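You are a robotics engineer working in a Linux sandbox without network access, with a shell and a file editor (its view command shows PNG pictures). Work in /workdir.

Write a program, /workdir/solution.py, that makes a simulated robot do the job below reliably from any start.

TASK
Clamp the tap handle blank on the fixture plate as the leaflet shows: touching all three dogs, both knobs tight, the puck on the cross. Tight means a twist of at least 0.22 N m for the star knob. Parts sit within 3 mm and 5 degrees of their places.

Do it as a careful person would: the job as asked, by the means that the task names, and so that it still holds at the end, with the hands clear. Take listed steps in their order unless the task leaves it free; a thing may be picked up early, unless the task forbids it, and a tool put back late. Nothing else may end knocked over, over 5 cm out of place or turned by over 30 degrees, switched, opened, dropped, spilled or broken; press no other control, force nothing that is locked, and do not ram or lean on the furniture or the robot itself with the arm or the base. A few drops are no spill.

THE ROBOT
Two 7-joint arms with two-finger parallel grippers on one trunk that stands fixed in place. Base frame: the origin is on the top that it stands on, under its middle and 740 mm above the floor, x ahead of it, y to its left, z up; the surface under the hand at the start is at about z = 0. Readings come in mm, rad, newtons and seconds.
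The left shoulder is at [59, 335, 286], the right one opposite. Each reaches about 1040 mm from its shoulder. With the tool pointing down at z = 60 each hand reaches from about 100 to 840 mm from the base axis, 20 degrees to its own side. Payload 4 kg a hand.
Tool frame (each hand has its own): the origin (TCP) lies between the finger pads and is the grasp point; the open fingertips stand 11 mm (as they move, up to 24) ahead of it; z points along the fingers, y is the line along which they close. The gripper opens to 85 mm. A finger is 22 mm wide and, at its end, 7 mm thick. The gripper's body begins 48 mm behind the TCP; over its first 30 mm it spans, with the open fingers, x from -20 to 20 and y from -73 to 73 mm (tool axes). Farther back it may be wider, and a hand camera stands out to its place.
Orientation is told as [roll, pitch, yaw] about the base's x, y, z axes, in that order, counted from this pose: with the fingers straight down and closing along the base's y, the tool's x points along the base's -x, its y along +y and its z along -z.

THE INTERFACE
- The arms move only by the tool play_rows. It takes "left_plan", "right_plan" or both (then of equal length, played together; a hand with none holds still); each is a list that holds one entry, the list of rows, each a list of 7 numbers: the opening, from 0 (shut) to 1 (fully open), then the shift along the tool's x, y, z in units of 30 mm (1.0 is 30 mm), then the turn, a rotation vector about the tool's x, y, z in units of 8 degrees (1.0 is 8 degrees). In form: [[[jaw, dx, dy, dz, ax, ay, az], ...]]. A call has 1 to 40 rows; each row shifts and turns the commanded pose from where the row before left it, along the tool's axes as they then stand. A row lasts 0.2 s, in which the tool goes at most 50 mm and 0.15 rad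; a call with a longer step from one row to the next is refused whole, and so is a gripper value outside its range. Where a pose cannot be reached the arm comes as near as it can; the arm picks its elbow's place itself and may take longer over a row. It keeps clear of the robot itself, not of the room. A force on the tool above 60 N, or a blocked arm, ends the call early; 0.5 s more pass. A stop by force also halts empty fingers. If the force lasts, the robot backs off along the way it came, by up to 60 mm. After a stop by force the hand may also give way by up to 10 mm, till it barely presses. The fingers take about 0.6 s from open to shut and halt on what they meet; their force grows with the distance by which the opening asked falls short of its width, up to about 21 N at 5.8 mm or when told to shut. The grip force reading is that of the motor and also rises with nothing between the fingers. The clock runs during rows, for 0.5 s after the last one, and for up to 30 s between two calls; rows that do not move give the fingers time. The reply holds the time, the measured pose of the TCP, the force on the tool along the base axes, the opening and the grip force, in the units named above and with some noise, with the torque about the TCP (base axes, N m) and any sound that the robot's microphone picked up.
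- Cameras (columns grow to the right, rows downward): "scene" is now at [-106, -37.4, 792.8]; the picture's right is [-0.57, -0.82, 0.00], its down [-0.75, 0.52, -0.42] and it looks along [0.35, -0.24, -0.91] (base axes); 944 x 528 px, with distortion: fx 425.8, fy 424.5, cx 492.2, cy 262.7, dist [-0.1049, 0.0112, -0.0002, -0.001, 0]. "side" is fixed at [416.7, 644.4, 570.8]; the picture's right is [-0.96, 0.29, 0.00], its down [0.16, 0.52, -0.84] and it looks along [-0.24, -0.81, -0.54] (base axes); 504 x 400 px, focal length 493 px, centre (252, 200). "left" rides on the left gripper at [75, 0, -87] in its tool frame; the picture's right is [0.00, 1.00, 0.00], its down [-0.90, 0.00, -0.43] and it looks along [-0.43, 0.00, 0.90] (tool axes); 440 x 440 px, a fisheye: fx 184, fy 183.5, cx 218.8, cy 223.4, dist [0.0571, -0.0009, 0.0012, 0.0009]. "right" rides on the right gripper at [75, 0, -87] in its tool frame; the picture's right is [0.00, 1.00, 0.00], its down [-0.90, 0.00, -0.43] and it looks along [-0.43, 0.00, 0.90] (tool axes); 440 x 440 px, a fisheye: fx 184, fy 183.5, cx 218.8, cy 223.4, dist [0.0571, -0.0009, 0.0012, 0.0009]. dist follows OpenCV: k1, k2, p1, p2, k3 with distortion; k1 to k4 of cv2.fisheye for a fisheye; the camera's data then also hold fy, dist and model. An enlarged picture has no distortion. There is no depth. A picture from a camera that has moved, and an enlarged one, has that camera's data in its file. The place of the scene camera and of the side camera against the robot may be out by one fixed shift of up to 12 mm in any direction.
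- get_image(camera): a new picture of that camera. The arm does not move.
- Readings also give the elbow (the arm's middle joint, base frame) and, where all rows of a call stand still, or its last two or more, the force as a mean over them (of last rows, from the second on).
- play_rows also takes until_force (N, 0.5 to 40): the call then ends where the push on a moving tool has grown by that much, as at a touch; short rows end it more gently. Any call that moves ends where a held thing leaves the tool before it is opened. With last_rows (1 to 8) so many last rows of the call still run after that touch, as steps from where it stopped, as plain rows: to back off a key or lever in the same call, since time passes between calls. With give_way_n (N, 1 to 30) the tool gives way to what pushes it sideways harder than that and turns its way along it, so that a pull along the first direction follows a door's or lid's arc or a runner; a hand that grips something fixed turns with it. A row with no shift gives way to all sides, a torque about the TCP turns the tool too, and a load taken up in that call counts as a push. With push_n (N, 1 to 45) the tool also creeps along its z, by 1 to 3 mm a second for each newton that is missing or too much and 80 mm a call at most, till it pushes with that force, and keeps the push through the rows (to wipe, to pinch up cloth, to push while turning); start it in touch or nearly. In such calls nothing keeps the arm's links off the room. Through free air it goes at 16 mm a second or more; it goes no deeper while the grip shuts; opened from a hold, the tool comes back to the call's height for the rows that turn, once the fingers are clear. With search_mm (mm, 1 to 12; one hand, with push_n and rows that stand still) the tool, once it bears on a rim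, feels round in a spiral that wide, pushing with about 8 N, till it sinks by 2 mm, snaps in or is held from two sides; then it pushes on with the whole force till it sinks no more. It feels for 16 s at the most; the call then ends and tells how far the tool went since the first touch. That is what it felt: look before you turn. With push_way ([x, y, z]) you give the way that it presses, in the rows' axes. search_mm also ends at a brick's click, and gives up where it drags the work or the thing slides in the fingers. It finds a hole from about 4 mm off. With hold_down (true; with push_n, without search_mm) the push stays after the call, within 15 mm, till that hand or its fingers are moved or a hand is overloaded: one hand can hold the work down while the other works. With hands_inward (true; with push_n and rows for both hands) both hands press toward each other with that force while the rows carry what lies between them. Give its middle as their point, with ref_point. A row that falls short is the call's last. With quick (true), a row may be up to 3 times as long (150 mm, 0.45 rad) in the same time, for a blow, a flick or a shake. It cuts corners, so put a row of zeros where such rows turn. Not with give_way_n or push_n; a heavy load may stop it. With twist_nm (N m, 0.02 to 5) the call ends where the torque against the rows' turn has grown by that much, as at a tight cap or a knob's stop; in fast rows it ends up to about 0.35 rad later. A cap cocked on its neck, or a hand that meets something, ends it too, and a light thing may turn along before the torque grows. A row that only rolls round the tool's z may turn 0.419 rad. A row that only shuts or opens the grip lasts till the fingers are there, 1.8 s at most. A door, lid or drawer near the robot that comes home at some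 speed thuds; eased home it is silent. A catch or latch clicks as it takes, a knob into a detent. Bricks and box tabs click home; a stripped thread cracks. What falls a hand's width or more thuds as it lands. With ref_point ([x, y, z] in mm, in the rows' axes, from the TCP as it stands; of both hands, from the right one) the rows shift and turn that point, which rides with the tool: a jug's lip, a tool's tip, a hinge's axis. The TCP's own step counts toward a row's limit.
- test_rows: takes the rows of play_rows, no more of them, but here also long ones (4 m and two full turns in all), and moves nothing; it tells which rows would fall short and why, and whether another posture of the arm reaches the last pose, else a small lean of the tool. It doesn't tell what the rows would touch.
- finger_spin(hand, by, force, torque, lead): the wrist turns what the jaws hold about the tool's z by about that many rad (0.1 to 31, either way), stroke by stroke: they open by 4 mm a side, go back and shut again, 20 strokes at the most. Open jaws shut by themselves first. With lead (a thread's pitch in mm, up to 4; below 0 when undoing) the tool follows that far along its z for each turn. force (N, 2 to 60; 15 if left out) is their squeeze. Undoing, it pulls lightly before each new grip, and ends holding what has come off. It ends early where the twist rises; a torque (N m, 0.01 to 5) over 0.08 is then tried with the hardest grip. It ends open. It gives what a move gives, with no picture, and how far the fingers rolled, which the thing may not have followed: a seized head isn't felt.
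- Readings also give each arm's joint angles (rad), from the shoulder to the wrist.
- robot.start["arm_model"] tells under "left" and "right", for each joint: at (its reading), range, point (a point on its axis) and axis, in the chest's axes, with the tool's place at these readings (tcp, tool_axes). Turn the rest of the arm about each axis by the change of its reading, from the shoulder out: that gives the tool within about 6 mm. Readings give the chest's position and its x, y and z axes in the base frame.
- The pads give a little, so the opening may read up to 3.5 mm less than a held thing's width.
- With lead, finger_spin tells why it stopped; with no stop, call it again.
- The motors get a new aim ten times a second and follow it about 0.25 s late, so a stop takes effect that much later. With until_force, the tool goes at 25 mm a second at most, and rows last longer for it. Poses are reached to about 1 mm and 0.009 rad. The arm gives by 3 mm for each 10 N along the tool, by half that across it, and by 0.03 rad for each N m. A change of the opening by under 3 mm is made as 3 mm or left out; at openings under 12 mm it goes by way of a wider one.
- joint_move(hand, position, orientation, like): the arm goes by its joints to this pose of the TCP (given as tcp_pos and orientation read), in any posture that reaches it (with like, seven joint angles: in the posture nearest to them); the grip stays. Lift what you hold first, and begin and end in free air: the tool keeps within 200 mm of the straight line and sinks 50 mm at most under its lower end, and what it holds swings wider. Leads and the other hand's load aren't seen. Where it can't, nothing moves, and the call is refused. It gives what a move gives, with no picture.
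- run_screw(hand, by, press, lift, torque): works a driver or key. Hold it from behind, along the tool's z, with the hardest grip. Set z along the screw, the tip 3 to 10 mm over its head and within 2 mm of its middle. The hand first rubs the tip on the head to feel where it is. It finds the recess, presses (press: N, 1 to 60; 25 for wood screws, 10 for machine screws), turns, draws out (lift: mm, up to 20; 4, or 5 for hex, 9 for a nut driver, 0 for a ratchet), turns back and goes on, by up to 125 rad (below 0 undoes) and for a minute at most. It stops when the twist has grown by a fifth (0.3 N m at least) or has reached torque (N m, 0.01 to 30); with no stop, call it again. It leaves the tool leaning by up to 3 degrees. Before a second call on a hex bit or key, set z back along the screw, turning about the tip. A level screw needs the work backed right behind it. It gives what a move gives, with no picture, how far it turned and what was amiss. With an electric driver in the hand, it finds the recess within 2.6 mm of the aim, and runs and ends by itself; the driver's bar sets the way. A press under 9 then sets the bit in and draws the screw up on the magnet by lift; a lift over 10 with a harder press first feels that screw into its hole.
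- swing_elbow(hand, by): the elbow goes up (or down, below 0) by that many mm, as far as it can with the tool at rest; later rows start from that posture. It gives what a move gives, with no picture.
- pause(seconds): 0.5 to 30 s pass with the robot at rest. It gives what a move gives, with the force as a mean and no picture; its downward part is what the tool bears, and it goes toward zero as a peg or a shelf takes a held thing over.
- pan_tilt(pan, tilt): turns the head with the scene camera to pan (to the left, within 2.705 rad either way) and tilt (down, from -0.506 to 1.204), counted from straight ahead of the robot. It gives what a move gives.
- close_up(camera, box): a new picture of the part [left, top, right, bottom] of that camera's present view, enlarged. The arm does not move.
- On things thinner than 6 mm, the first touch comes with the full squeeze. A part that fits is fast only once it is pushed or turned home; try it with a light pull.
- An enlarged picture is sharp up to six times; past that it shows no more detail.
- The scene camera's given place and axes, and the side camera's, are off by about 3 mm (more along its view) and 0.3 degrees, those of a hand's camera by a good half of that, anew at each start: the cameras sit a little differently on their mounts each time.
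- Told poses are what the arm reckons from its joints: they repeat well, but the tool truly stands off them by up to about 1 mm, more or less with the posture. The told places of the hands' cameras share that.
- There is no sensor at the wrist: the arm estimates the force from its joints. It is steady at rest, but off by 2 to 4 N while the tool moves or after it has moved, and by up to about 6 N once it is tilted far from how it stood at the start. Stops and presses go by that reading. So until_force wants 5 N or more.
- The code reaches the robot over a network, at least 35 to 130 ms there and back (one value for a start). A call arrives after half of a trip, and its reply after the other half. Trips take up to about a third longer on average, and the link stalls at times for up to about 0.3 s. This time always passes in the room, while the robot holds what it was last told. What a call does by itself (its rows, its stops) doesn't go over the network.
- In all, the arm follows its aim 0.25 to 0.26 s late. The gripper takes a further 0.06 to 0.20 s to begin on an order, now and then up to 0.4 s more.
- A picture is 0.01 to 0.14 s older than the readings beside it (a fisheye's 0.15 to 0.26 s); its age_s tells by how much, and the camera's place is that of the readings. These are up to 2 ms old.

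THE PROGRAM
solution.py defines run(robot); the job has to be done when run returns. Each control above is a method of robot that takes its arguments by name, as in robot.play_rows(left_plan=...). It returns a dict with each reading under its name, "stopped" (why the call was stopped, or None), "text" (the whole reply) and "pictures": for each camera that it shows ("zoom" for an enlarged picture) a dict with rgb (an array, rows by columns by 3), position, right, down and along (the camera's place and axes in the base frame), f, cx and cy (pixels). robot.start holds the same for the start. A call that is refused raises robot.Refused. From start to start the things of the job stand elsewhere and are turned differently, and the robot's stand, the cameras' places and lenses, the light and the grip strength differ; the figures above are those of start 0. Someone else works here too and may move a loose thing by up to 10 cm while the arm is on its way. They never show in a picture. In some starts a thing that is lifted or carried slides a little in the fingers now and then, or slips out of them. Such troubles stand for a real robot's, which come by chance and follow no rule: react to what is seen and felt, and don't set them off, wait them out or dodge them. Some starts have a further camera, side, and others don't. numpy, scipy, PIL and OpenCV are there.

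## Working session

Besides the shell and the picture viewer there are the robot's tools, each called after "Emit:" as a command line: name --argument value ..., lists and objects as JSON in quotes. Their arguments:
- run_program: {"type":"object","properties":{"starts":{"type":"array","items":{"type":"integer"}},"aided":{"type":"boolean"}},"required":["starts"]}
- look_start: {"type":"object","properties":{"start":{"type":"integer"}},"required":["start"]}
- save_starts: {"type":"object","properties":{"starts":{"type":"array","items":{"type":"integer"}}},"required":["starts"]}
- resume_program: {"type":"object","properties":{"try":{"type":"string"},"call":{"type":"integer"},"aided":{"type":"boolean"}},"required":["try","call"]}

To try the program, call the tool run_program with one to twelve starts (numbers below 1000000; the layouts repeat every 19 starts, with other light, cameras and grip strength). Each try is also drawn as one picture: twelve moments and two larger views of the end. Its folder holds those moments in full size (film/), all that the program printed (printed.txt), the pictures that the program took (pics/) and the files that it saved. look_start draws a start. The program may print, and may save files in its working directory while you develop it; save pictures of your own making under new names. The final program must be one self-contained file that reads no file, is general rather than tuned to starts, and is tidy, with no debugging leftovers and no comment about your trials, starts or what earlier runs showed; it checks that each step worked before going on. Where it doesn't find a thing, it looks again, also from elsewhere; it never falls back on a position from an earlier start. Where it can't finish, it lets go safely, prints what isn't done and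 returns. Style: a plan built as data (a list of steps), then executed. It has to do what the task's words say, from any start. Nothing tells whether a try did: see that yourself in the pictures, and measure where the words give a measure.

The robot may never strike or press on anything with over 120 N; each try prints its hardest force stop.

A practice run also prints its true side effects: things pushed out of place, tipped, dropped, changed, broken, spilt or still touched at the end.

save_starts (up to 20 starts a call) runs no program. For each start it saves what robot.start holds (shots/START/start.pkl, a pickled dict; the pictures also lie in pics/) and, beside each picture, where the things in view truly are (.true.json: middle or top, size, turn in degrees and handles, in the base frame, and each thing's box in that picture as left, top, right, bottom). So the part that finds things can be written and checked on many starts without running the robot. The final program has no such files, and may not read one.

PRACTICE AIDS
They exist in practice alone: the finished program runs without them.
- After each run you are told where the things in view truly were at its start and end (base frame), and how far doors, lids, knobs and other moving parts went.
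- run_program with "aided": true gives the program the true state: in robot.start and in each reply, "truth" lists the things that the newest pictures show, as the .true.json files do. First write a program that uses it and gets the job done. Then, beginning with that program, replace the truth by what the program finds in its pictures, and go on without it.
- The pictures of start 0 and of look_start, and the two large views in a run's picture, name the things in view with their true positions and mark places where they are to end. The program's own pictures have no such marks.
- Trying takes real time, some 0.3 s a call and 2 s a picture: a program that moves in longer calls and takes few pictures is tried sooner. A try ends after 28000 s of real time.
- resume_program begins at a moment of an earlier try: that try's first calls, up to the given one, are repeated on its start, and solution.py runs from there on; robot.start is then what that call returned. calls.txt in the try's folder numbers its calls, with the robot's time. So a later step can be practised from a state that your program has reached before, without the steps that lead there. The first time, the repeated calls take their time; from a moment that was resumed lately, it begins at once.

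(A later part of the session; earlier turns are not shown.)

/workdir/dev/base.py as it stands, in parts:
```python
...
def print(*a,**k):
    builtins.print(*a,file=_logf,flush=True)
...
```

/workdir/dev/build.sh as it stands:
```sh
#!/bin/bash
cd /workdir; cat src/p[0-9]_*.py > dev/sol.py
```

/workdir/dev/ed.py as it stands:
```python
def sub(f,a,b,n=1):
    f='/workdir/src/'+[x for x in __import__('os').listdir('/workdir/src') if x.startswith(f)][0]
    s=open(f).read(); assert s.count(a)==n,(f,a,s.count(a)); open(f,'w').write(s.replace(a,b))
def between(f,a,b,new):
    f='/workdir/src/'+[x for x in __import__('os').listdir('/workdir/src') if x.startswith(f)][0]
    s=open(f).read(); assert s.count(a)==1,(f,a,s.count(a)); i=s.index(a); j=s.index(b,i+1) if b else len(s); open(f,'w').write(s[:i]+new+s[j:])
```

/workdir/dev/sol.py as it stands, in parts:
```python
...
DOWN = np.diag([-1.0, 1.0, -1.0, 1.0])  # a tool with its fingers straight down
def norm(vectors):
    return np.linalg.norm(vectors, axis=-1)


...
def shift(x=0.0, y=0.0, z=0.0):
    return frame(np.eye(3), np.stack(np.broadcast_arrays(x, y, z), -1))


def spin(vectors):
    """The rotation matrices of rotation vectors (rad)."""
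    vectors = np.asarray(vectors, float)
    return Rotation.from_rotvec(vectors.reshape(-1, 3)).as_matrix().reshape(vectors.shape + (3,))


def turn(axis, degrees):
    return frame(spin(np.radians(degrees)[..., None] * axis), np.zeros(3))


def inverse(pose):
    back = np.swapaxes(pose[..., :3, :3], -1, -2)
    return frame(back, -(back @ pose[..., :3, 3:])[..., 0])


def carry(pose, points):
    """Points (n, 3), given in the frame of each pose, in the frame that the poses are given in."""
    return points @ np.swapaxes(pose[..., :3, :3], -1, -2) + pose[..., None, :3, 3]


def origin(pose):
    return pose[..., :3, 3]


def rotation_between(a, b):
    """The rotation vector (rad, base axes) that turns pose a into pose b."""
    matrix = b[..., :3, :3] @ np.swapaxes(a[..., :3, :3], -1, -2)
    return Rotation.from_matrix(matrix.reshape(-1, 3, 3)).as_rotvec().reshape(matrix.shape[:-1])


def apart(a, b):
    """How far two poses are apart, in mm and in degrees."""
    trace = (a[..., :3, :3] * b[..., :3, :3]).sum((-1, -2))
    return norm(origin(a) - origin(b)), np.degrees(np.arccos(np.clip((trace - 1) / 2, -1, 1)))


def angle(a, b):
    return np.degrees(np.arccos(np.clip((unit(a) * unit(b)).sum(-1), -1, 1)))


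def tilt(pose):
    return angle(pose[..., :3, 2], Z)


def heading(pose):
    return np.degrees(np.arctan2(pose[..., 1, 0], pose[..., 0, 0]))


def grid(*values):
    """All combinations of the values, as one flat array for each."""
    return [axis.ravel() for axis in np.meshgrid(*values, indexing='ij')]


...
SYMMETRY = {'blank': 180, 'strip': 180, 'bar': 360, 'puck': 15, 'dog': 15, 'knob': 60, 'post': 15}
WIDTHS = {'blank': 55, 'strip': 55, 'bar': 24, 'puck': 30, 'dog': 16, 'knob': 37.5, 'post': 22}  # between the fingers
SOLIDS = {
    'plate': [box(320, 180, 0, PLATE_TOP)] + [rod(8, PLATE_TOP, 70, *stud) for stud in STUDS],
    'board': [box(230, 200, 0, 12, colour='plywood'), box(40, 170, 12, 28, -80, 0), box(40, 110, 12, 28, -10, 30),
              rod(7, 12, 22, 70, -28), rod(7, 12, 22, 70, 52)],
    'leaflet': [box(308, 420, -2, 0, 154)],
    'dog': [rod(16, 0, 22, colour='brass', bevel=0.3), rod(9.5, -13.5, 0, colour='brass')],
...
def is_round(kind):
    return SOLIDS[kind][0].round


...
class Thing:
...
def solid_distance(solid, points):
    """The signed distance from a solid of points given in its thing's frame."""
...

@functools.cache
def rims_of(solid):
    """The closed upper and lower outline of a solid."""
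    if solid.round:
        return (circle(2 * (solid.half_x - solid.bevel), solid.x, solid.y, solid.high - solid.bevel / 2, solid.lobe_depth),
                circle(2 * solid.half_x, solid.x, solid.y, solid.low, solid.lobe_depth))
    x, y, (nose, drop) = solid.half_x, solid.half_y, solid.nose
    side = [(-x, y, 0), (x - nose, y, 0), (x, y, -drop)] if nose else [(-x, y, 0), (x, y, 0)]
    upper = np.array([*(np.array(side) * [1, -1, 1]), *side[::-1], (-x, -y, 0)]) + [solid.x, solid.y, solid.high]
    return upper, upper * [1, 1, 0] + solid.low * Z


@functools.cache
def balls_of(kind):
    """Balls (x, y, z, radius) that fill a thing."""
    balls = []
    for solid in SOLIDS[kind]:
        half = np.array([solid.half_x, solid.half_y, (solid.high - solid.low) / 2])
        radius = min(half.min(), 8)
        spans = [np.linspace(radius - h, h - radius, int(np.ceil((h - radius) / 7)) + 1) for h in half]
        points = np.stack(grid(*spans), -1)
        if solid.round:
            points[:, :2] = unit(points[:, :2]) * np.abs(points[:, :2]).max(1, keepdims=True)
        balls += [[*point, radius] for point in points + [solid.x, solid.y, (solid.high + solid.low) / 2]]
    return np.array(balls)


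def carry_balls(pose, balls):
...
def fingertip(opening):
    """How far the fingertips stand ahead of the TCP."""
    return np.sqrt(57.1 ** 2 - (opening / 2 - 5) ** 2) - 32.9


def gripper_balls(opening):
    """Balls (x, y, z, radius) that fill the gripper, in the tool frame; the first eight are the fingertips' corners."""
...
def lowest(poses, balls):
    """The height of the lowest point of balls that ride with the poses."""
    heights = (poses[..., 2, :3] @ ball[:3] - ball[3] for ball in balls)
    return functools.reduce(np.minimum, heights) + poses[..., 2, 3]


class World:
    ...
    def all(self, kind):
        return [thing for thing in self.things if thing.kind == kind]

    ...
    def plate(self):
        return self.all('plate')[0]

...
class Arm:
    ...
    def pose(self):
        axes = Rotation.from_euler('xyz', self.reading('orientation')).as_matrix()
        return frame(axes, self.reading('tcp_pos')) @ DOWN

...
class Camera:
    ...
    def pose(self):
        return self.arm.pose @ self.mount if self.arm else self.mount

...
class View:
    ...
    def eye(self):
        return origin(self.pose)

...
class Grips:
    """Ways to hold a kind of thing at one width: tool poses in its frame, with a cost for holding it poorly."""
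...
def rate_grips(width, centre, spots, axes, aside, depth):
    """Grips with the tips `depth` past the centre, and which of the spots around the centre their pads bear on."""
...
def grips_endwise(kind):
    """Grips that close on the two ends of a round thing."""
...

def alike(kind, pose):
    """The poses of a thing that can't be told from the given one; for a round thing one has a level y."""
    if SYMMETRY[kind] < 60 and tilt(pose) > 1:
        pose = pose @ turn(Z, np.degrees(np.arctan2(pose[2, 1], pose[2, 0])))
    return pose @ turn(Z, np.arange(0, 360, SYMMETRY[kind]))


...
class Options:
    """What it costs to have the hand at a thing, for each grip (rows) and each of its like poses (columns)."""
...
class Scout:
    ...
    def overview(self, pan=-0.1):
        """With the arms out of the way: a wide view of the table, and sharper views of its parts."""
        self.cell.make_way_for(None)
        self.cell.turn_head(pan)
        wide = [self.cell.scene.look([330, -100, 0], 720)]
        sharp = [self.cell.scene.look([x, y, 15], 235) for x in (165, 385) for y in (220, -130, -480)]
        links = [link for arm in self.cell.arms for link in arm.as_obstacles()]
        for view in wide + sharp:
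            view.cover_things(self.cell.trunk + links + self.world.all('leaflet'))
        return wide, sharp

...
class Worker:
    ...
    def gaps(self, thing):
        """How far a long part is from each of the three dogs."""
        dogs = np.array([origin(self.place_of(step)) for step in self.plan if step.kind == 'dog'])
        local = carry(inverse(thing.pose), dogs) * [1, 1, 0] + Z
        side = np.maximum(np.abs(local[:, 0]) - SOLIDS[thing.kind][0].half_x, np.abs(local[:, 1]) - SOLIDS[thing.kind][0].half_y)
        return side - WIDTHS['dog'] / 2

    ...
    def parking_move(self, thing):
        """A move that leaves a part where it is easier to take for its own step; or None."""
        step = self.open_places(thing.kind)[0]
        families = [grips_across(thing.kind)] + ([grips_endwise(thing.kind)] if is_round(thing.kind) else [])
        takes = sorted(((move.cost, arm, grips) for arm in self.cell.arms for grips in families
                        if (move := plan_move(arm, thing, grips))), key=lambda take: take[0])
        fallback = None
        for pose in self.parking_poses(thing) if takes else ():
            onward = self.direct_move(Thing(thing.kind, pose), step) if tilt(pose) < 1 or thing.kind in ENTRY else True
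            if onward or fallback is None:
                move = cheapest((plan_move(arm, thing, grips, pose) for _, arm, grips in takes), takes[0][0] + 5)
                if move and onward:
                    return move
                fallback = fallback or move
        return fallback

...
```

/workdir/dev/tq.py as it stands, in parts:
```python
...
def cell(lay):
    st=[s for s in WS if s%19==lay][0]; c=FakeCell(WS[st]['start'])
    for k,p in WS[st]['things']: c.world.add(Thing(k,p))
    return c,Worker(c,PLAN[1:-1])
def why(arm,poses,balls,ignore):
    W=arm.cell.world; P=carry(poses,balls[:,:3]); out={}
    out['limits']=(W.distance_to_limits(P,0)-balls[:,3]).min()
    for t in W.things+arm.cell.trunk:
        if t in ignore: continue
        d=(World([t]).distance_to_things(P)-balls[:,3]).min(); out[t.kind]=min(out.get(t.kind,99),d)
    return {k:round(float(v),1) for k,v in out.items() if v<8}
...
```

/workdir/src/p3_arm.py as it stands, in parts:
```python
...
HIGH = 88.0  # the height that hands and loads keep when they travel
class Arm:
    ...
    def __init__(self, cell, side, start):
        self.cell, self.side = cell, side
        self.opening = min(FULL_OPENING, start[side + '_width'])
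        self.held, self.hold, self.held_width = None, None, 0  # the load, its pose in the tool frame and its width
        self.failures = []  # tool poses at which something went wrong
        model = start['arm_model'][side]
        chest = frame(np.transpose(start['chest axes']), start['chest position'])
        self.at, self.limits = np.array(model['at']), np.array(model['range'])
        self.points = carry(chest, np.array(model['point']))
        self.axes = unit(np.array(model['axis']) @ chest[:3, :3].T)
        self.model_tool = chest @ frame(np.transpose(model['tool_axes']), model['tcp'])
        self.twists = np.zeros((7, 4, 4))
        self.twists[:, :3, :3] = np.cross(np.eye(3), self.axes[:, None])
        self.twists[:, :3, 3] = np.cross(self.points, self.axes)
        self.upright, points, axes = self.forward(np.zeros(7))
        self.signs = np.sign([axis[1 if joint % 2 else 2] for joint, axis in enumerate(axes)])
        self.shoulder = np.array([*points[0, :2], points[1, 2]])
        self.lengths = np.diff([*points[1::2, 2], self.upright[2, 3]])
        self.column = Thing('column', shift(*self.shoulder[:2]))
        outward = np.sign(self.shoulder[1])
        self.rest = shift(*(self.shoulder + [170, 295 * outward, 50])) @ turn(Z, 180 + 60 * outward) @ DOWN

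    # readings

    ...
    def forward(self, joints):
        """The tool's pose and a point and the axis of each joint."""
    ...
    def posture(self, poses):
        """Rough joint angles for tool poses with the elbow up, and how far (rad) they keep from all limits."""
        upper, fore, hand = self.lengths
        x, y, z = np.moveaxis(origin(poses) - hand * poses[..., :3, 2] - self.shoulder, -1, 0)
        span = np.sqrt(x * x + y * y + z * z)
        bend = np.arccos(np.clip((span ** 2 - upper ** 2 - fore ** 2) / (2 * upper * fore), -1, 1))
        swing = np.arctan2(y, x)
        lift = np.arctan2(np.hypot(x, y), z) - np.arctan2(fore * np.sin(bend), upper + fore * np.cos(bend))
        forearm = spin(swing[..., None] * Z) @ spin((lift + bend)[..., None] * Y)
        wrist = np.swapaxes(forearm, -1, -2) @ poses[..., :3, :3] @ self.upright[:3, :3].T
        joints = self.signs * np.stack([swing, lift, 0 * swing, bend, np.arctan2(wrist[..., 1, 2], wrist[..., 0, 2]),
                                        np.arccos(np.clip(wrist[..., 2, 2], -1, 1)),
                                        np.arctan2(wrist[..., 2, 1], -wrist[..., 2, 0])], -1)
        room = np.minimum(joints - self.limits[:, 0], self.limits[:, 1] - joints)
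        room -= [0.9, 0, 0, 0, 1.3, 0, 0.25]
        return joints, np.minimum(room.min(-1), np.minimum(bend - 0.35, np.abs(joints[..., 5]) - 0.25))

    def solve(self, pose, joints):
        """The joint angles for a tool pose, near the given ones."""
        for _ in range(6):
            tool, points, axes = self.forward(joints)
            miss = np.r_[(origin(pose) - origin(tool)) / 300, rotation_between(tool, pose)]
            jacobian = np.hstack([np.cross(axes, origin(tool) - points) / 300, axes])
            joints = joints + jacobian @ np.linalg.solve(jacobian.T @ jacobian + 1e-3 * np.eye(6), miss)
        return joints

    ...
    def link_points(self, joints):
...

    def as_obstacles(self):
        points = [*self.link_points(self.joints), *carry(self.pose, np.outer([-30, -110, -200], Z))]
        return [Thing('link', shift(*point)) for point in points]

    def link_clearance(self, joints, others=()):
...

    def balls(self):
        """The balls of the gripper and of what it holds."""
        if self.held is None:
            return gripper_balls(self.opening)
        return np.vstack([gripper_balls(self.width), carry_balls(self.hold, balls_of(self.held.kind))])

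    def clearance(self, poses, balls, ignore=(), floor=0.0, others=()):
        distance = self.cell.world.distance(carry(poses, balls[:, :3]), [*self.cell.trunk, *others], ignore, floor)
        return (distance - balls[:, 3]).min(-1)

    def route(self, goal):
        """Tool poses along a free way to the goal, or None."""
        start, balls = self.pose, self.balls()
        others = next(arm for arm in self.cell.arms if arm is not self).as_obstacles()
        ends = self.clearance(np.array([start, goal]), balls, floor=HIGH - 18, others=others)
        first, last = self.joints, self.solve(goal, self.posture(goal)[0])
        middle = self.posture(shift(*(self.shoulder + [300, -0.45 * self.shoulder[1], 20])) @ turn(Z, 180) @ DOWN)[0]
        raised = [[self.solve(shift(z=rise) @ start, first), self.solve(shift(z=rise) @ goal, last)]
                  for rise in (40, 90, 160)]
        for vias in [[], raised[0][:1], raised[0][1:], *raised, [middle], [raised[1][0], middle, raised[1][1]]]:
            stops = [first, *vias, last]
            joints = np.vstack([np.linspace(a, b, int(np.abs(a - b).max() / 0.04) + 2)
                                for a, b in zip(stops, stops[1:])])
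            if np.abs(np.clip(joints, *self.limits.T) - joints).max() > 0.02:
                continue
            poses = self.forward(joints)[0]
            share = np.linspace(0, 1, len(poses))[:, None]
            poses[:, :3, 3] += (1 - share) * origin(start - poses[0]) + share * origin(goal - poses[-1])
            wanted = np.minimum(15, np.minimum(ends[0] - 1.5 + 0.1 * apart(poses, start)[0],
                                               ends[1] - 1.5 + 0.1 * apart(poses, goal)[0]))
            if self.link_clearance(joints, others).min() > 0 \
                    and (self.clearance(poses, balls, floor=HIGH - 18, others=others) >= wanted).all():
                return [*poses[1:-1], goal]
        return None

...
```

```bash
cd /workdir/dev; python - <<'EOF'
from ed import *
between('p3','        joints = self.signs * np.stack([swing','    def solve','''        pitch = np.arccos(np.clip(wrist[..., 2, 2], -1, 1))
        side = np.where(np.abs(np.arctan2(wrist[..., 1, 2], wrist[..., 0, 2])) > 1.7, -1, 1)
        twist = np.arctan2(side * wrist[..., 1, 2], side * wrist[..., 0, 2]) * np.clip(pitch / 0.25, 0, 1)
        rest = np.swapaxes(spin(twist[..., None] * Z) @ spin((side * pitch)[..., None] * Y), -1, -2) @ wrist
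        joints = self.signs * np.stack([swing, lift, 0 * swing, bend, twist, side * pitch,
                                        np.arctan2(rest[..., 1, 0], rest[..., 0, 0])], -1)
        room = np.minimum(joints - self.limits[:, 0], self.limits[:, 1] - joints) - [0.9, 0, 0, 0, 1.2, 0, 0.25]
        room = np.minimum(room.min(-1), bend - 0.35)
        return joints, np.minimum(room, np.maximum(side * pitch - 0.25, np.minimum(0.1, room - 0.4)))

''')
between('p3','        for vias in [[]','    # moves','''        ways = [[], raised[0][:1], raised[0][1:], *raised, [middle], [raised[1][0], middle, raised[1][1]]]
        for growth, vias in itertools.product((0.1, 0.0), ways):
            stops = [first, *vias, last]
            joints = np.vstack([np.linspace(a, b, int(np.abs(a - b).max() / 0.04) + 2)
                                for a, b in zip(stops, stops[1:])])
            if np.abs(np.clip(joints, *self.limits.T) - joints).max() > 0.02:
                continue
            poses = self.forward(joints)[0]
            share = np.linspace(0, 1, len(poses))[:, None]
            poses[:, :3, 3] += (1 - share) * origin(start - poses[0]) + share * origin(goal - poses[-1])
            wanted = np.minimum(15, np.minimum(ends[0] - 2 + growth * apart(poses, start)[0],
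                                               ends[1] - 2 + growth * apart(poses, goal)[0]))
            if (growth or wanted.min() > 0) and self.link_clearance(joints, others).min() > 0 \\
                    and (self.clearance(poses, balls, floor=HIGH - 18, others=others) >= wanted).all():
                return [*poses[1:-1], goal]
        return None

''')
EOF
./build.sh; (timeout 400 python tp.py 0 > o0.txt 2>&1 & timeout 400 python tp.py 1 > o1.txt 2>&1; wait; cat o0.txt o1.txt | cut -c1-420)
```

```text
0 dogR4(15>15) dogR3(15>15) dogL5(15>15) stripR7(8>8) snugl blankR4(8>8) snugl postR3(0>0) postR17(45>45) barR14(0>0) PARK:barR10(16>16) barL4(0>0) knobL2(0>0) knobL1(0>0) tightr240 tightl240 puckL3(0>0) 3.8
2 dogL5(15>15) dogL3(15>15) dogL3(0>0) stripR6(8>8) snugr blankR3(8>8) snugr postR3(15>15) TROUBLE there is no way to take the post 1.5
4 dogL3(0>0) dogL3(0>0) dogL1(0>0) stripR6(8>8) snugr blankR3(8>8) snugr postR3(0>0) postL9(37>30) barR5(16>16) barR4(8>8) knobR3(0>0) knobL3(0>0) tightl240 tightl240 puckR6(0>0) 3.2
6 dogL4(15>15) dogL4(15>15) dogL1(0>0) stripR6(8>8) snugl blankR3(16>16) snugr postR3(15>15) postL4(15>15) barR5(16>16) barR8(16>16) knobR1(0>0) knobL2(0>0) tightl240 tightl240 puckL4(0>0) 3.4
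8 dogL4(15>15) dogR4(15>15) PARK:dogR5(1>15) dogL17(30>60) stripR8(8>8) snugl blankR3(16>16) snugl postR6(13>30) PARK:postR4(5>15) postL15(30>60) barL1(0>0) barL1(0>0) knobL3(0>0) knobL1(0>0) tightl240 tightl240 puckL6(18>30) 7.6
10 dogL4(15>15) dogL3(15>15) dogL3(15>15) stripR6(8>8) snugl blankR3(16>16) snugr postR2(0>0) PARK:postR5(15>15)E postL15(45>45) barR14(8>8) PARK:barR10(16>16) barR4(8>8) knobR1(0>0) knobR1(0>0) tightr240 tightr240 puckR3(0>0) 5.7
12 dogR3(0>0) dogR2(0>0) dogR3(15>15) stripR5(8>8) snugr blankR2(8>8) snugr postR2(0>0) PARK:postR3(0>15) postL17(30>60) barR4(8>8) barR3(0>0) knobL3(0>0) knobL2(0>0) tightl240 tightl240 puckL7(17>30) 5.9
14 dogR4(0>0) dogR10(5>45) PARK:dogR9(15>0)E dogL18(30>60) stripR7(8>8) snugr blankR3(16>16) snugr PARK:postL4(0>0) postR17(30>60) PARK:postR4(0>15) postL16(30>60) barL2(0>0) barL2(0>0) knobL2(0>0) knobL2(0>0) tightl240 tightl240 puckL6(38>0) 10.0
16 dogR4(15>15) dogR3(15>15) dogR3(15>15) stripR7(8>8) snugl blankR4(16>16) snugl postR3(15>15) postL4(15>15) barR4(8>8) barR7(24>24) knobR2(0>0) knobL3(6>0) tightl240 tightl120 puckR6(11>30) 3.1
18 dogR3(0>0) dogR2(0>0) PARK:dogL9(15>15) dogL16(45>45) stripR6(8>8) snugr blankR3(8>8) snugr postR3(0>0) postR4(15>15) barR5(16>16) barR3(8>8) knobR2(0>0) knobR2(0>0) tightr240 tightr240 PARK:puckR7(34>35) puckR4(15>15) 12.6
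1 dogR4(0>0) dogR2(0>0) dogR3(15>15) stripR6(8>8) snugr blankR3(8>8) snugr PARK:postR10(15>21) postL15(45>45) postR17(29>60) barR3(8>8) barR6(16>16) knobR1(0>0) knobL3(0>0) tightl240 tightl240 puckL4(16>15) 7.1
3 dogL3(0>0) dogL3(15>15) PARK:dogR7(0>15) dogL18(30>60) stripR6(8>8) snugr blankR3(8>8) snugr postR3(0>0) postR5(15>15) barR4(16>16) barR4(8>8) knobR13(0>0) PARK:knobL9(26>30) knobL1(0>0) tightl240 tightl240 puckL4(19>15) 3.8
5 dogL4(0>0) dogR4(0>0) dogL17(27>60) stripR6(8>8) snugr blankR3(16>16) snugr postR3(15>15) PARK:postL6(18>0) postL14(45>45) barR3(8>8) barR5(16>16) knobR1(0>0) knobL3(0>0) tightl240 tightl240 puckL4(0>0) 5.9
7 dogR4(15>15) dogR3(15>15) dogR4(15>15) stripR7(8>8) snugl blankR4(16>16) snugl postR18(47>45) PARK:postL12(30>15) postL18(45>45)!r2 barR4(16>16) barR8(24>24) knobR2(0>0) knobL3(0>0) tightl240 tightl120 puckL7(15>15) 7.0
R1 [155.92   5.5  115.12] [ 1.29  0.39  0.    2.11 -0.    0.65 -2.  ] [240.96 350.08 120.55] [ 1.42  1.13 -0.    0.59  0.26  1.4  -1.52] {} 20.0 20.0 [21.42 20.97]
9 dogR5(0>0) dogR3(15>15)!r1 dogR1(0>0) stripR6(0>0) snugr blankR3(8>8) snugr postR3(15>15) postR3(15>15) barR4(8>8) barR2(8>8) knobL4(0>0) knobL2(0>0) tightl240 tightl240 puckL10(21>45) 3.4
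11 dogL4(0>0) dogR4(0>0) dogR9(19>30) stripR6(8>8) snugr blankR3(8>8) snugr postR3(15>15) PARK:postL8(17>0) postL14(45>45) barR5(16>16) barR4(8>8) knobR11(0>0) PARK:knobR6(26>30) knobL2(0>0) tightl240 tightl240 puckL3(0>0) 6.9
13 dogR4(0>0) dogR3(0>0) dogR3(15>15) stripR6(8>8) snugl blankR3(8>8) snugr postR4(15>15) postR6(12>30) barR4(8>8) barR4(16>16) knobR1(0>0) knobL2(0>0) tightl240 tightl240 puckL3(0>0) 3.3
15 dogL4(15>15) dogL3(15>15) dogR4(15>15) stripR7(8>8) snugl blankR4(16>16) snugl postR3(15>15) PARK:postL8(15>15) postL15(45>45) barR4(8>8) barR7(24>24) knobR4(0>0) knobL3(0>0) tightr240 tightl120 puckL4(0>0) 5.7
17 dogL4(15>15) dogL3(15>15) dogL11(41>30) stripR6(8>8) snugl blankR3(8>8) snugr postL4(15>15) PARK:postR5(0>15) postL13(45>45) barR3(8>8) barR6(16>16) knobR1(0>0) knobL4(0>0) tightl240 tightl240 puckR7(0>0) 6.2
```

```bash
cd /workdir/dev; python - <<'EOF'
from tq import *
c,w=cell(2); t=[t for t in c.world.all('post') if tilt(t.pose)>50][0]
a=c.arms[1]; G=grips_endwise('post')
o=Options(a,t,t.pose,G,G.width+9,0)
for g in range(len(G.tools)):
    loc=inverse(G.tools[g])
    if abs(abs(loc[0,3])-6)>0.1 or abs(fingertip(G.width)-loc[2,3]-4)>0.1: continue
    for i in range(24):
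        T=o.tools[g,i]
        if T[1,2]>0.1 and T[2,2]<-0.6:
            print(g,i,round(o.cost[g,i],1),origin(T),T[:3,2],T[:3,0],*a.posture(T),why(a,T[None],o.open,[t]))
c,w=cell(9); a=c.arms[1]
j0=np.array([ 1.29 ,0.39,0.,2.11,-0.,0.65,-2.]); j1=np.array([ 1.42,1.13,-0.,0.59,0.26,1.4,-1.52])
J=np.linspace(j0,j1,12); P=a.forward(J)[0]; oth=c.arms[0].as_obstacles()
print(a.link_clearance(J,oth)); print(a.clearance(P,gripper_balls(25),floor=70,others=oth)); print(origin(P)); print([origin(t.pose) for t in oth])
EOF
```

```text
12 3 inf [ 87.88 246.04  19.35] [ 0.04  0.71 -0.71] [-0.05 -0.71 -0.71] [ 1.53  0.89 -0.    2.15 -0.02 -0.69  3.13] -0.7301999061476617 {'limits': -2.6, 'column': 4.0}
12 4 inf [ 88.08 248.67  23.36] [ 0.03  0.5  -0.87] [-0.06 -0.86 -0.5 ] [ 1.52  0.8  -0.    1.94 -0.01 -0.12  3.13] -0.36761786159991194 {'limits': 0.6, 'column': 3.7}
12 5 inf [ 88.33 252.25  26.54] [ 0.01  0.26 -0.97] [-0.06 -0.96 -0.26] [ 1.52  0.82 -0.    1.65 -0.01  0.41  3.13] -0.32995083792313196 {'limits': 4.4, 'column': -3.3}
13 3 inf [ 88.48 254.5   27.84] [ 0.04  0.71 -0.71] [0.05 0.71 0.71] [ 1.53  0.87 -0.    2.13 -0.02 -0.64 -0.01] 0.0026108542033494997 {'limits': 5.9, 'column': -4.4}
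13 4 inf [ 88.78 259.04  29.36] [ 0.03  0.5  -0.87] [0.06 0.86 0.5 ] [ 1.52  0.79 -0.    1.9  -0.01 -0.08 -0.01] 0.1 {'limits': 6.6, 'column': -22.0}
13 5 inf [ 89.09 263.82  29.64] [ 0.01  0.26 -0.97] [0.06 0.96 0.26] [ 1.52  0.83 -0.    1.61 -0.01  0.44 -0.01] 0.19044393063399484 {'limits': 7.5, 'column': -44.4}
52 3 inf [ 88.48 254.5   27.84] [ 0.04  0.71 -0.71] [-0.05 -0.71 -0.71] [ 1.53  0.87 -0.    2.13 -0.02 -0.64  3.14] -0.7312178673544035 {'limits': 5.9, 'column': -4.4}
52 4 inf [ 88.78 259.04  29.36] [ 0.03  0.5  -0.87] [-0.06 -0.86 -0.5 ] [ 1.52  0.79 -0.    1.9  -0.01 -0.08  3.13] -0.3288394642788499 {'limits': 6.6, 'column': -6.7}
52 5 inf [ 89.09 263.82  29.64] [ 0.01  0.26 -0.97] [-0.06 -0.96 -0.26] [ 1.52  0.83 -0.    1.61 -0.01  0.44  3.13] -0.3298551305598516 {'limits': 7.5, 'column': -13.3}
53 3 inf [ 87.88 246.04  19.35] [ 0.04  0.71 -0.71] [0.05 0.71 0.71] [ 1.53  0.89 -0.    2.15 -0.02 -0.69 -0.01] -0.02168407945719697 {'limits': -2.6, 'column': 4.0}
53 4 inf [ 88.08 248.67  23.36] [ 0.03  0.5  -0.87] [0.06 0.86 0.5 ] [ 1.52  0.8  -0.    1.94 -0.01 -0.12 -0.01] 0.1 {'limits': 0.6, 'column': -13.3}
53 5 4.7 [ 88.33 252.25  26.54] [ 0.01  0.26 -0.97] [0.06 0.96 0.26] [ 1.52  0.82 -0.    1.65 -0.01  0.41 -0.01] 0.156538060562591 {'limits': 4.4, 'column': -39.7}
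[20.   20.   20.   20.   20.   20.   20.   20.   20.    8.57  0.72 -4.4 ]
[19.78 22.13 23.75 24.   24.   24.   24.   24.   23.79 12.32  4.45 -0.68]
[[154.25   2.26 113.67]
 [166.67  44.54 116.02]
 [178.35  85.25 117.95]
 [189.23 124.2  119.49]
 [199.25 161.2  120.66]
 [208.35 196.06 121.48]
 [216.48 228.59 121.95]
 [223.59 258.62 122.09]
 [229.64 285.95 121.89]
 [234.61 310.41 121.36]
 [238.46 331.84 120.46]
 [241.17 350.08 119.17]]
[array([ 58.29, 338.22, 369.72]), array([ 61.47, 343.73, 453.65]), array([ 64.65, 349.25, 537.57]), array([ 67.83, 354.76, 621.5 ]), array([ 71.01, 360.27, 705.42]), array([102.74, 413.21, 693.4 ]), array([134.47, 466.14, 681.37]), array([166.2 , 519.08, 669.35]), array([197.93, 572.02, 657.32]), array([229.66, 624.95, 645.3 ]), array([229.8, 625. , 365.8]), array([229.8, 625. , 445.8]), array([229.8, 625. , 535.8])]
```

```bash
cd /workdir/dev; python - <<'EOF'
from ed import *
between('p3','        pitch = np.arccos(np.clip(wrist','    def solve','''        joints = self.signs * np.stack([swing, lift, 0 * swing, bend, np.arctan2(wrist[..., 1, 2], wrist[..., 0, 2]),
                                        np.arccos(np.clip(wrist[..., 2, 2], -1, 1)),
                                        np.arctan2(wrist[..., 2, 1], -wrist[..., 2, 0])], -1)
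        room = np.minimum(joints - self.limits[:, 0], self.limits[:, 1] - joints) - [0.9, 0, 0, 0, 1.3, 0, 0.25]
        return joints, np.minimum(room.min(-1), np.minimum(bend - 0.35, np.abs(joints[..., 5]) - 0.25))

''')
between('p3','    def as_obstacles','    def balls(self)','''    def as_obstacles(self, joints):
        points = [*self.link_points(joints), *carry(self.forward(joints)[0], np.outer([-30, -110, -200], Z))]
        return [Thing('link', shift(*point)) for point in points]

    @property
    def other(self):
        return next(arm for arm in self.cell.arms if arm is not self)

    def link_clearance(self, joints, others=None):
        """How far the upper arm and forearm keep from everything; the other arm counts as resting unless given."""
        body = [part for part in self.cell.trunk if part is not self.column] + (others or self.other.at_rest)
        return self.cell.world.distance(self.link_points(joints), body).min(-1) - 50

''')
sub('p3','''    def clearance(self, poses, balls, ignore=(), floor=0.0, others=()):
        distance = self.cell.world.distance(carry(poses, balls[:, :3]), [*self.cell.trunk, *others], ignore, floor)
        return (distance - balls[:, 3]).min(-1)
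''','''    def clearance(self, poses, balls, ignore=(), floor=0.0, others=None):
        """How far balls that ride with the tool keep from everything, at each of the poses."""
        body = self.cell.trunk + (others or self.other.at_rest)
        return (self.cell.world.distance(carry(poses, balls[:, :3]), body, ignore, floor) - balls[:, 3]).min(-1)
''')
sub('p3','''        others = next(arm for arm in self.cell.arms if arm is not self).as_obstacles()
''','''        others = self.other.as_obstacles(self.other.joints)
''')
sub('p3',''' @ turn(Z, 180 + 60 * outward) @ DOWN
''',''' @ turn(Z, 180 + 60 * outward) @ DOWN
        self.at_rest = self.as_obstacles(self.posture(self.rest)[0])
''')
sub('p7','arm.as_obstacles()','arm.at_rest')
between('p6','@functools.cache\ndef grips_across','@functools.cache\ndef grips_endwise','''@functools.cache
def grips_across(kind, max_pitch=135, by_pin=False):
    """Grips that close across a thing's body, or across its pin, pitched from its own upright by up to max_pitch."""
    solid = SOLIDS[kind][by_pin]
    width = 2 * solid.half_x if by_pin else WIDTHS[kind]
    if solid.round:
        pitch, aside, depth, flip = grid(range(-135, 136, 15), range(-9, 10, 3), np.arange(-4.5, 16, 2.5), [0])
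        lines = [-8.3, 8.3] if solid.lobe_depth else [0]
    else:
        pitch, aside, depth, flip = grid(range(-40, 41, 8), [0], np.arange(-6, 11, 1.0), range(0, SYMMETRY[kind], 180))
        lines = range(-10, 11, 2)
    half_height = (solid.high - solid.low) / 2
    x, z = grid(lines, np.arange(0.5 - half_height, half_height))
    tools, costs, on_pad = rate_grips(width, np.array([solid.x, 0, solid.low + half_height]), np.c_[x, 0 * x, z],
                                      turn(Y, pitch) @ turn(Z, flip), aside, depth)
    usable = np.isfinite(costs) & (np.abs(pitch) <= max_pitch)
    if solid.lobe_depth:
        usable &= on_pad.reshape(len(tools), 2, -1).sum(2).min(1) >= 3
    if not solid.round:
        usable &= lowest(tools, gripper_balls(width)) > 1.5
    if by_pin:
        balls = gripper_balls(width)
        usable &= (solid_distance(SOLIDS[kind][0], carry(tools, balls[:, :3])) - balls[:, 3]).min(1) > 1.5
    return Grips(width, tools[usable], (costs + np.abs(pitch) / 60 + 5 * by_pin)[usable])


''')
sub('p8',"families = [grips_across(thing.kind)] + ([grips_endwise(thing.kind)] if is_round(thing.kind) else [])","families = all_grips(thing.kind)")
sub('p6','''def alike(''','''def all_grips(kind):
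    return [grips_across(kind), *([grips_endwise(kind)] if is_round(kind) else []),
            *([grips_across(kind, by_pin=True)] if kind in ('dog', 'post') else [])]


def alike(''')
EOF
./build.sh; (timeout 400 python tp.py 0 > o0.txt 2>&1 & timeout 400 python tp.py 1 > o1.txt 2>&1; wait; cat o0.txt o1.txt | cut -c1-420)
```

```text
0 dogR4(15>15) dogR3(15>15) dogL5(15>15) stripR7(8>8) snugl blankR4(8>8) snugl postR3(0>0) postR17(45>45) barR14(0>0) PARK:barR10(16>16) barL4(0>0) knobL2(0>0) knobL1(0>0) tightr240 tightl240 puckL3(0>0) 3.7
2 dogL5(15>15) dogL3(15>15) dogL3(0>0) stripR6(8>8) snugr blankR3(8>8) snugr postR3(15>15) PARK:postR11(15>15)E postL13(45>45) barR5(8>8) barR6(16>16) knobR1(0>0) knobL3(0>0) tightl240 tightl240 puckL4(0>0) 5.1
4 dogL3(0>0) dogL3(0>0) dogL1(0>0) stripR6(8>8) snugr blankR3(8>8) snugr postR3(0>0) postR9(35>30) barR4(16>16) barR4(8>8) knobR3(0>0) knobL3(0>0) tightl240 tightl240 puckR6(0>0) 3.1
6 dogL4(15>15) dogL4(15>15) dogL1(0>0) stripR6(8>8) snugl blankR3(16>16) snugr postR3(15>15) postL4(15>15) barR5(16>16) barR8(16>16) knobR1(0>0) knobL2(0>0) tightl240 tightl240 puckL4(0>0) 2.9
8 dogL4(15>15) dogR4(15>15) PARK:dogR5(1>15) dogL17(30>60) stripR8(8>8) snugl blankR3(16>16) snugl postR6(13>30) PARK:postR4(5>15) postL15(30>60) barL1(0>0) barL1(0>0) knobL3(0>0) knobL1(0>0) tightl240 tightl240 puckL6(18>30) 7.6
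10 dogL4(15>15) dogL3(15>15) dogL3(15>15) stripR6(8>8) snugl blankR3(16>16) snugr postR2(0>0) PARK:postR5(15>15)E postL15(45>45) barR14(8>8) PARK:barR10(16>16) barR4(8>8) knobR1(0>0) knobR1(0>0) tightr240 tightr240 puckR3(0>0) 5.7
12 dogR3(0>0) dogR2(0>0) dogR3(15>15) stripR5(8>8) snugr blankR2(8>8) snugr postR2(0>0) PARK:postR3(0>15) postL17(30>60) barR4(8>8) barR3(0>0) knobL3(0>0) knobL2(0>0) tightl240 tightl240 puckL7(17>30) 5.9
14 dogR4(0>0) dogR10(5>45) PARK:dogR9(15>0)E dogL19(30>60) stripR7(8>8) snugr blankR3(16>16) snugr PARK:postL4(0>0) postR17(30>60) PARK:postR4(0>15) postL16(30>60) barL2(0>0) barL2(0>0) knobL2(0>0) knobL2(0>0) tightl240 tightl240 puckL6(38>0) 9.4
16 dogR4(15>15) dogR3(15>15) dogR3(15>15) stripR7(8>8) snugl blankR4(16>16) snugl postR3(15>15) postL4(15>15) barR4(8>8) barR7(24>24) knobR2(0>0) knobL3(6>0) tightl240 tightl120 puckR6(11>30) 3.3
18 dogR3(0>0) dogR2(0>0) PARK:dogL9(15>15) dogL16(45>45) stripR6(8>8) snugr blankR3(8>8) snugr postR3(0>0) postR4(15>15) barR5(16>16) barR3(8>8) knobR2(0>0) knobR2(0>0) tightr240 tightr240 PARK:puckR7(34>35) puckR4(15>15) 11.4
1 dogR4(0>0) dogR2(0>0) dogR3(15>15) stripR6(8>8) snugr blankR3(8>8) snugr PARK:postR10(15>21) postL15(45>45) postR17(29>60) barR3(8>8) barR6(16>16) knobR1(0>0) knobL3(0>0) tightl240 tightl240 puckL4(16>15) 7.3
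3 dogL3(0>0) dogL3(15>15) PARK:dogR7(0>15) dogL20(30>60) stripR6(8>8) snugr blankR3(8>8) snugr postR3(0>0) postR5(15>15) barR4(16>16) barR4(8>8) knobR13(0>0) PARK:knobL9(26>30) knobL1(0>0) tightl240 tightl240 puckL4(19>15) 3.6
5 dogL4(0>0) dogR4(0>0) PARK:dogR6(3>15) dogL16(45>45) stripR6(8>8) snugr blankR3(16>16) snugr postR3(15>15) PARK:postL6(18>0) postL14(45>45) barR3(8>8) barR5(16>16) knobR1(0>0) knobL3(0>0) tightl240 tightl240 puckL4(0>0) 7.6
7 dogR4(15>15) dogR3(15>15) dogR4(15>15) stripR7(8>8) snugl blankR4(16>16) snugl postR18(47>45) PARK:postL12(30>15) postL19(45>45) barR4(16>16) barR8(24>24) knobR2(0>0) knobL3(0>0) tightl240 tightl120 puckL7(15>15) 6.8
9 dogR5(0>0) dogR4(15>15) dogR1(0>0) stripR6(0>0) snugr blankR3(8>8) snugr postR3(15>15) postR3(15>15) barR4(8>8) barR2(8>8) knobL4(0>0) knobL2(0>0) tightl240 tightl240 puckL10(21>45) 2.5
11 dogL4(0>0) dogR4(0>0) dogR9(19>30) stripR6(8>8) snugr blankR3(8>8) snugr postR3(15>15) PARK:postL8(17>0) postL14(45>45) barR5(16>16) barR4(8>8) knobR11(0>0) PARK:knobR6(26>30) knobL2(0>0) tightl240 tightl240 puckL3(0>0) 6.9
13 dogR4(0>0) dogR3(0>0) dogR3(15>15) stripR6(8>8) snugl blankR3(8>8) snugr postR4(15>15) postR6(12>30) barR4(8>8) barR4(16>16) knobR1(0>0) knobL2(0>0) tightl240 tightl240 puckL3(0>0) 3.3
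15 dogL4(15>15) dogL3(15>15) dogR4(15>15) stripR7(8>8) snugl blankR4(16>16) snugl postR3(15>15) PARK:postL8(15>15) postL19(45>45) barR4(8>8) barR7(24>24) knobR4(0>0) knobL3(0>0) tightr240 tightl120 puckL4(0>0) 5.4
17 dogL4(15>15) dogL3(15>15) dogL11(41>30) stripR6(8>8) snugl blankR3(8>8) snugr postL4(15>15) PARK:postR5(0>15) postL13(45>45) barR3(8>8) barR6(16>16) knobR1(0>0) knobL4(0>0) tightl240 tightl240 puckR7(0>0) 6.4
```

```bash
cd /workdir/dev; cat > harness.py <<'EOF'


# ======================= development harness (not part of the final program)
import builtins, time, traceback, pickle, resource
np.set_printoptions(precision=1, suppress=True, linewidth=220)
_logf = open('log.txt', 'a')
_S = dict(t=0, truth=[], n=0, pics=0, fmax=0)
def log(*a): builtins.print(f"[{_S['t']:6.1f} c{_S['n']}]", *a, file=_logf, flush=True)
def print(*a):
    log('PRINT', *a); builtins.print(f"{_S['t']:.0f}s", str(a[0])[:200])
_NAMES={'fixture plate':'plate','brass stop dog':'dog','fiberboard spoil strip':'strip','walnut tap handle blank':'blank','touch-off puck':'puck','heel post':'post','clamp bar':'bar','star knob':'knob','fixture leaflet':'leaflet','pin board':'board'}
_ZC=dict(dog=4.25,post=9.25,knob=11.5,puck=8,strip=4,blank=12,bar=6,plate=35,board=14,leaflet=0)
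def _mid(t): return carry(t.pose, np.array([[-4.5*(t.kind=='bar'),0,_ZC[t.kind]]]))[0]
def _true(t):
    c=[x for x in _S['truth'] if _NAMES.get(x['name'])==t.kind]
    if not c: return 'no truth'
    x=min(c,key=lambda x:norm(np.array(x['centre'])-_mid(t)))
    return f"err {_mid(t)-x['centre']} trueT{x['tilt']} yaw{x['yaw']}"
def _d(t): return f"{t.kind} {_mid(t)} T{tilt(t.pose):.1f} h{heading(t.pose):.1f}"
class _Proxy:
    def __init__(s, r): s.r=r; s.start=r.start; s.Refused=r.Refused
    def __getattr__(s, name):
        f=getattr(s.r,name)
        def g(**k):
            r=f(**k); _S['n']+=1; _S['t']=r.get('time_s',_S['t'])
            if r.get('truth') is not None: _S['truth']=r['truth']
            if name=='close_up': _S['pics']+=1; log('   pic',_S['pics'],k)
            for h in('left','right'):
                if h+'_plan' in k:
                    rows=k[h+'_plan'][0]; F=np.array(r[h+'_wrist_force'])
                    snd={a:b for a,b in r.items() if any(w in a for w in('sound','hear','micro'))}
                    log('   ',h[0].upper(),len(rows),'jaw',round(rows[-1][0]*85),{a:(np.round(b,2).tolist() if isinstance(b,list) else b) for a,b in k.items() if 'plan' not in a} or '','->',np.array(r[h+'_tcp_pos']),np.degrees(r[h+'_orientation']),'F',F,'Tz',r[h+'_ft_torque'][2],'w',r[h+'_width'],'j',np.array(r[h+'_joint angles']),(r['stopped'] or '')[:150],snd or '')
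                    if snd and any(snd.values()): _S.setdefault('sounds',[]).append((round(_S['t']),*snd.values()))
            return r
        return g
def _wrap(cls,name,pre=None,post=None):
    f=getattr(cls,name) if cls else globals()[name]
    def g(*a,**k):
        x=pre(*a,**k) if pre else None
        r=f(*a,**k)
        if post: post(r,x,*a,**k)
        return r
    if cls: setattr(cls,name,g)
    else: globals()[name]=g
for _a in('survey','put','snug','tighten','check'):
    _wrap(Worker,_a,lambda s,step:log('STEP',step,'cpu',round(time.process_time())))
_wrap(Worker,'pick',lambda s,m:log(' PICK',m.arm.side,_d(m.thing),'cost',round(m.cost,1),'width',m.width,'lean',round(angle((m.start@m.grip)[:3,2],-Z)),round(angle((m.target@m.grip)[:3,2],-Z)),'to',origin(m.target)))
_wrap(Worker,'park_one',lambda s,t:log(' PARK',[_d(x) for x in t]))
_wrap(Worker,'put_aside',lambda s,a:log(' PUT ASIDE'))
def _hold(r,old,s,arm):
    t=Thing(arm.held.kind,arm.pose@arm.hold); ch=arm.hold@inverse(old); o=Thing(t.kind,arm.pose@old)
    log(' HOLD',t.kind,'shift',(t.centre-o.centre)@arm.pose[:3,:3],'turn',np.degrees(rotation_between(np.eye(4),ch)),'| old',_true(o),'| new',_true(t),'sup',_S['sups'][0],max(_S['sups'][1:]))
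_wrap(Worker,'check_hold',lambda s,arm:(_S.__setitem__('sups',[]),arm.hold.copy())[1],_hold)
_wrap(None,'support',None,lambda r,x,t,*a:_S.setdefault('sups',[]).append(round(float(r[0]),2)))
_wrap(Worker,'lower',lambda s,*a:s.world.plate.pose.copy(),lambda r,x,s,*a:log(' LOWER left',round(r,1),'plate moved',origin(s.world.plate.pose-x)[:2],round(heading(s.world.plate.pose)-heading(x),2)))
_wrap(Worker,'feel_for_hole',None,lambda r,x,*a:log(' SEARCH sank',round(r,1)))
_wrap(Worker,'start_thread',None,lambda r,x,*a:log(' THREAD',r))
_wrap(Worker,'look_again',None,lambda r,x,s,t,e:log(' AGAIN',s.gaps(r).round(2).tolist() if r and r.kind in('strip','blank') else ''))
_wrap(None,'identify',None,lambda r,x,*a:log('  identify',round(r[0],2),_d(r[1])))
_wrap(Scout,'inspect',lambda s,g,**k:(log(' INSPECT',_d(g),k),_S.__setitem__('sups',[]))[0],lambda r,x,*a,**k:log('  found',_d(r),_true(r),_S['sups'][:1]) if r else log('  NOT found'))
_wrap(Scout,'review',lambda s,v,t:(_S.__setitem__('sups',[]),t.centre)[1],lambda r,x,s,v,t:log(' REVIEW',t.kind,'moved',t.centre-x,_true(t),_S['sups'],'lost',[_d(q) for q in s.world.lost]))
_wrap(Scout,'find_fixture',None,lambda r,x,s,k,w,sh:log(' FIXTURE',_d(r),_true(r)))
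_wrap(Scout,'survey',None,lambda r,x,s,**k:log(' SURVEY',[(_d(t),_true(t)) for t in s.world.things]))
_wrap(Scout,'overview',lambda *a,**k:log(' OVERVIEW'))
_wrap(Scout,'hand_view',lambda s,p,h:log(' HANDVIEW',p,h))
_run=run
def run(robot):
    t0=time.time()
    try: _run(_Proxy(robot))
    except BaseException:
        log(traceback.format_exc()); builtins.print(traceback.format_exc()[-900:])
    builtins.print(f"sim {_S['t']:.0f}s real {time.time()-t0:.0f}s cpu {time.process_time():.0f}s calls {_S['n']} pics {_S['pics']} mem {resource.getrusage(0).ru_maxrss//1024}",_S.get('sounds',''))
EOF
cat > deploy.sh <<'EOF'
#!/bin/bash
cd /workdir; dev/build.sh; cat dev/sol.py dev/harness.py > solution.py; python -c "import ast;ast.parse(open('solution.py').read())"; python -m pyflakes dev/sol.py 2>/dev/null
EOF
chmod +x deploy.sh; ./deploy.sh
```

```text
(no output)
```

Emit:
run_program --starts '[16,9]' --aided true

```text
start 16: the program ran to its end; ended at 535 s after 267 calls; force stops 0; side effects: none; picture: runs/020_start16/film.png
truly, at the start (base frame, mm): fixture plate middle [220.0, -200.0, 35.0], turned -90.0 degrees; brass stop dog middle [287.0, 19.0, 30.0], turned -143.0 degrees; brass stop dog middle [193.0, -8.0, 18.0], turned 140.0 degrees; brass stop dog middle [211.0, 26.0, 30.0], turned 59.0 degrees; fiberboard spoil strip middle [260.0, -605.0, 26.0], turned 0.0 degrees; walnut tap handle blank middle [260.0, -518.0, 34.0], turned 0.0 degrees; touch-off puck middle [352.0, 7.0, 16.0], turned 43.0 degrees; heel post middle [180.0, 91.0, 35.0], turned -139.0 degrees; clamp bar middle [200.0, -440.0, 28.0], turned -90.0 degrees; heel post middle [291.0, 163.0, 35.0], turned 172.0 degrees; clamp bar middle [320.0, -440.0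, 28.0], turned -90.0 degrees; star knob middle [260.0, 103.0, 24.0], turned 178.0 degrees; star knob middle [351.0, 95.0, 12.0], turned -174.0 degrees; fixture leaflet middle [502.0, -162.0, 133.0], turned -94.0 degrees; pin board middle [225.0, 100.0, 14.0], turned -88.0 degrees
truly, at the end (base frame, mm): fixture plate middle [220.0, -200.0, 35.0], turned -90.0 degrees; brass stop dog middle [245.0, -65.0, 22.0], turned 160.0 degrees; brass stop dog middle [290.0, -290.0, 22.0], turned 137.0 degrees; brass stop dog middle [290.0, -155.0, 22.0], turned 36.0 degrees; fiberboard spoil strip middle [254.0, -201.0, 22.0], turned 90.0 degrees; walnut tap handle blank middle [260.0, -518.0, 34.0], turned 0.0 degrees; touch-off puck middle [352.0, 7.0, 16.0], turned 43.0 degrees; heel post middle [180.0, 91.0, 35.0], turned -139.0 degrees; clamp bar middle [201.0, -440.0, 28.0], turned -90.0 degrees; heel post middle [291.0, 163.0, 35.0], turned 172.0 degrees; clamp bar middle [321.0, -440.0, 28.0], turned -90.0 degrees; star knob middle [260.0, 103.0, 24.0], turned 178.0 degrees; star knob middle [351.0, 95.0, 12.0], turned -174.0 degrees; folded green t-shirt middle [94.0, 616.0, 29.0], turned -89.0 degrees; stock board middle [260.0, -520.0, 11.0], turned -90.0 degrees; folded green t-shirt middle [111.0, 621.0, 9.0], turned -91.0 degrees
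535s Not done: snug the strip at (-2, 34.5); put the blank at (-2, 34.5); snug the blank at (-2, 34.5); put the post at (-90, -65); put the post at (90, -65); put the bar at (-90, -20); put the bar at (90,
sim 535s real 743s cpu 42s calls 267 pics 82 mem 221

start 9: the program ran to its end; ended at 366 s after 197 calls; force stops 0; side effects: none; picture: runs/020_start9/film.png
truly, at the start (base frame, mm): fixture plate middle [266.0, -75.0, 35.0], turned -26.0 degrees; brass stop dog middle [246.0, 235.0, 30.0], turned -98.0 degrees; brass stop dog middle [263.0, 349.0, 30.0], turned 93.0 degrees; brass stop dog middle [312.0, 189.0, 30.0], turned -41.0 degrees; fiberboard spoil strip middle [325.0, -498.0, 26.0], turned 0.0 degrees; walnut tap handle blank middle [325.0, -411.0, 34.0], turned 0.0 degrees; touch-off puck middle [206.0, 357.0, 16.0], turned 81.0 degrees; heel post middle [317.0, 246.0, 35.0], turned -98.0 degrees; clamp bar middle [266.0, -333.0, 28.0], turned -90.0 degrees; heel post middle [244.0, 168.0, 35.0], turned 126.0 degrees; clamp bar middle [386.0, -334.0, 28.0], turned -90.0 degrees; star knob middle [367.0, 325.0, 24.0], turned -45.0 degrees; star knob middle [388.0, 225.0, 24.0], turned -75.0 degrees; fixture leaflet middle [560.0, -50.0, 133.0], turned -90.0 degrees; pin board middle [290.0, 250.0, 14.0], turned -90.0 degrees; green t-shirt middle [548.0, 728.0, 48.0], its own corners (two of the hem, then the upper outer ends) [[642.0, 736.0, 7.0], [537.0, 708.0, 6.0], [629.0, 857.0, 16.0], [617.0, 668.0, 5.0]], the middle of its top edge [438.0, 760.0, 9.0], 12% lying open
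truly, at the end (base frame, mm): fixture plate middle [266.0, -75.0, 35.0], turned -26.0 degrees; brass stop dog middle [377.0, -51.0, 22.0], turned 143.0 degrees; brass stop dog middle [155.0, 6.0, 22.0], turned 129.0 degrees; brass stop dog middle [256.0, 7.0, 22.0], turned 8.0 degrees; fiberboard spoil strip middle [325.0, -498.0, 26.0], turned 0.0 degrees; walnut tap handle blank middle [325.0, -411.0, 34.0], turned 0.0 degrees; touch-off puck middle [206.0, 357.0, 16.0], turned 81.0 degrees; heel post middle [317.0, 246.0, 35.0], turned -98.0 degrees; clamp bar middle [266.0, -333.0, 28.0], turned -90.0 degrees; heel post middle [244.0, 168.0, 35.0], turned 126.0 degrees; clamp bar middle [386.0, -334.0, 28.0], turned -90.0 degrees; star knob middle [367.0, 325.0, 24.0], turned -45.0 degrees; star knob middle [388.0, 225.0, 24.0], turned -75.0 degrees; fixture leaflet middle [560.0, -50.0, 133.0], turned -90.0 degrees; pin board middle [290.0, 250.0, 14.0], turned -90.0 degrees; folded green t-shirt middle [144.0, 766.0, 29.0], turned -89.0 degrees
152s Trouble with "put the dog at (-135, 25)": the dog slipped out of the fingers
213s Trouble with "put the dog at (-45, 70)": the dog slipped out of the fingers
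366s Trouble with "put the dog at (90, 70)": no free way for the right hand
366s Trouble with "put the dog at (90, 70)": no free way for the right hand
366s Trouble with "put the dog at (90, 70)": no free way for the right hand
366s Trouble with "put the dog at (90, 70)": no free way for the right hand
366s Trouble with "put the dog at (90, 70)": no free way for the right hand
366s Trouble with "put the dog at (90, 70)": no free way for the right hand
366s Trouble with "put the dog at (90, 70)": no free way for the right hand
366s Trouble on the way to rest: no free way for the right hand
366s Not done: put the dog at (90, 70); put the strip at (-2, 34.5); snug the strip at (-2, 34.5); put the blank at (-2, 34.5); snug the blank at (-2, 34.5); put the post at (-90, -65); put the post at (90
sim 366s real 570s cpu 81s calls 197 pics 69 mem 221
```

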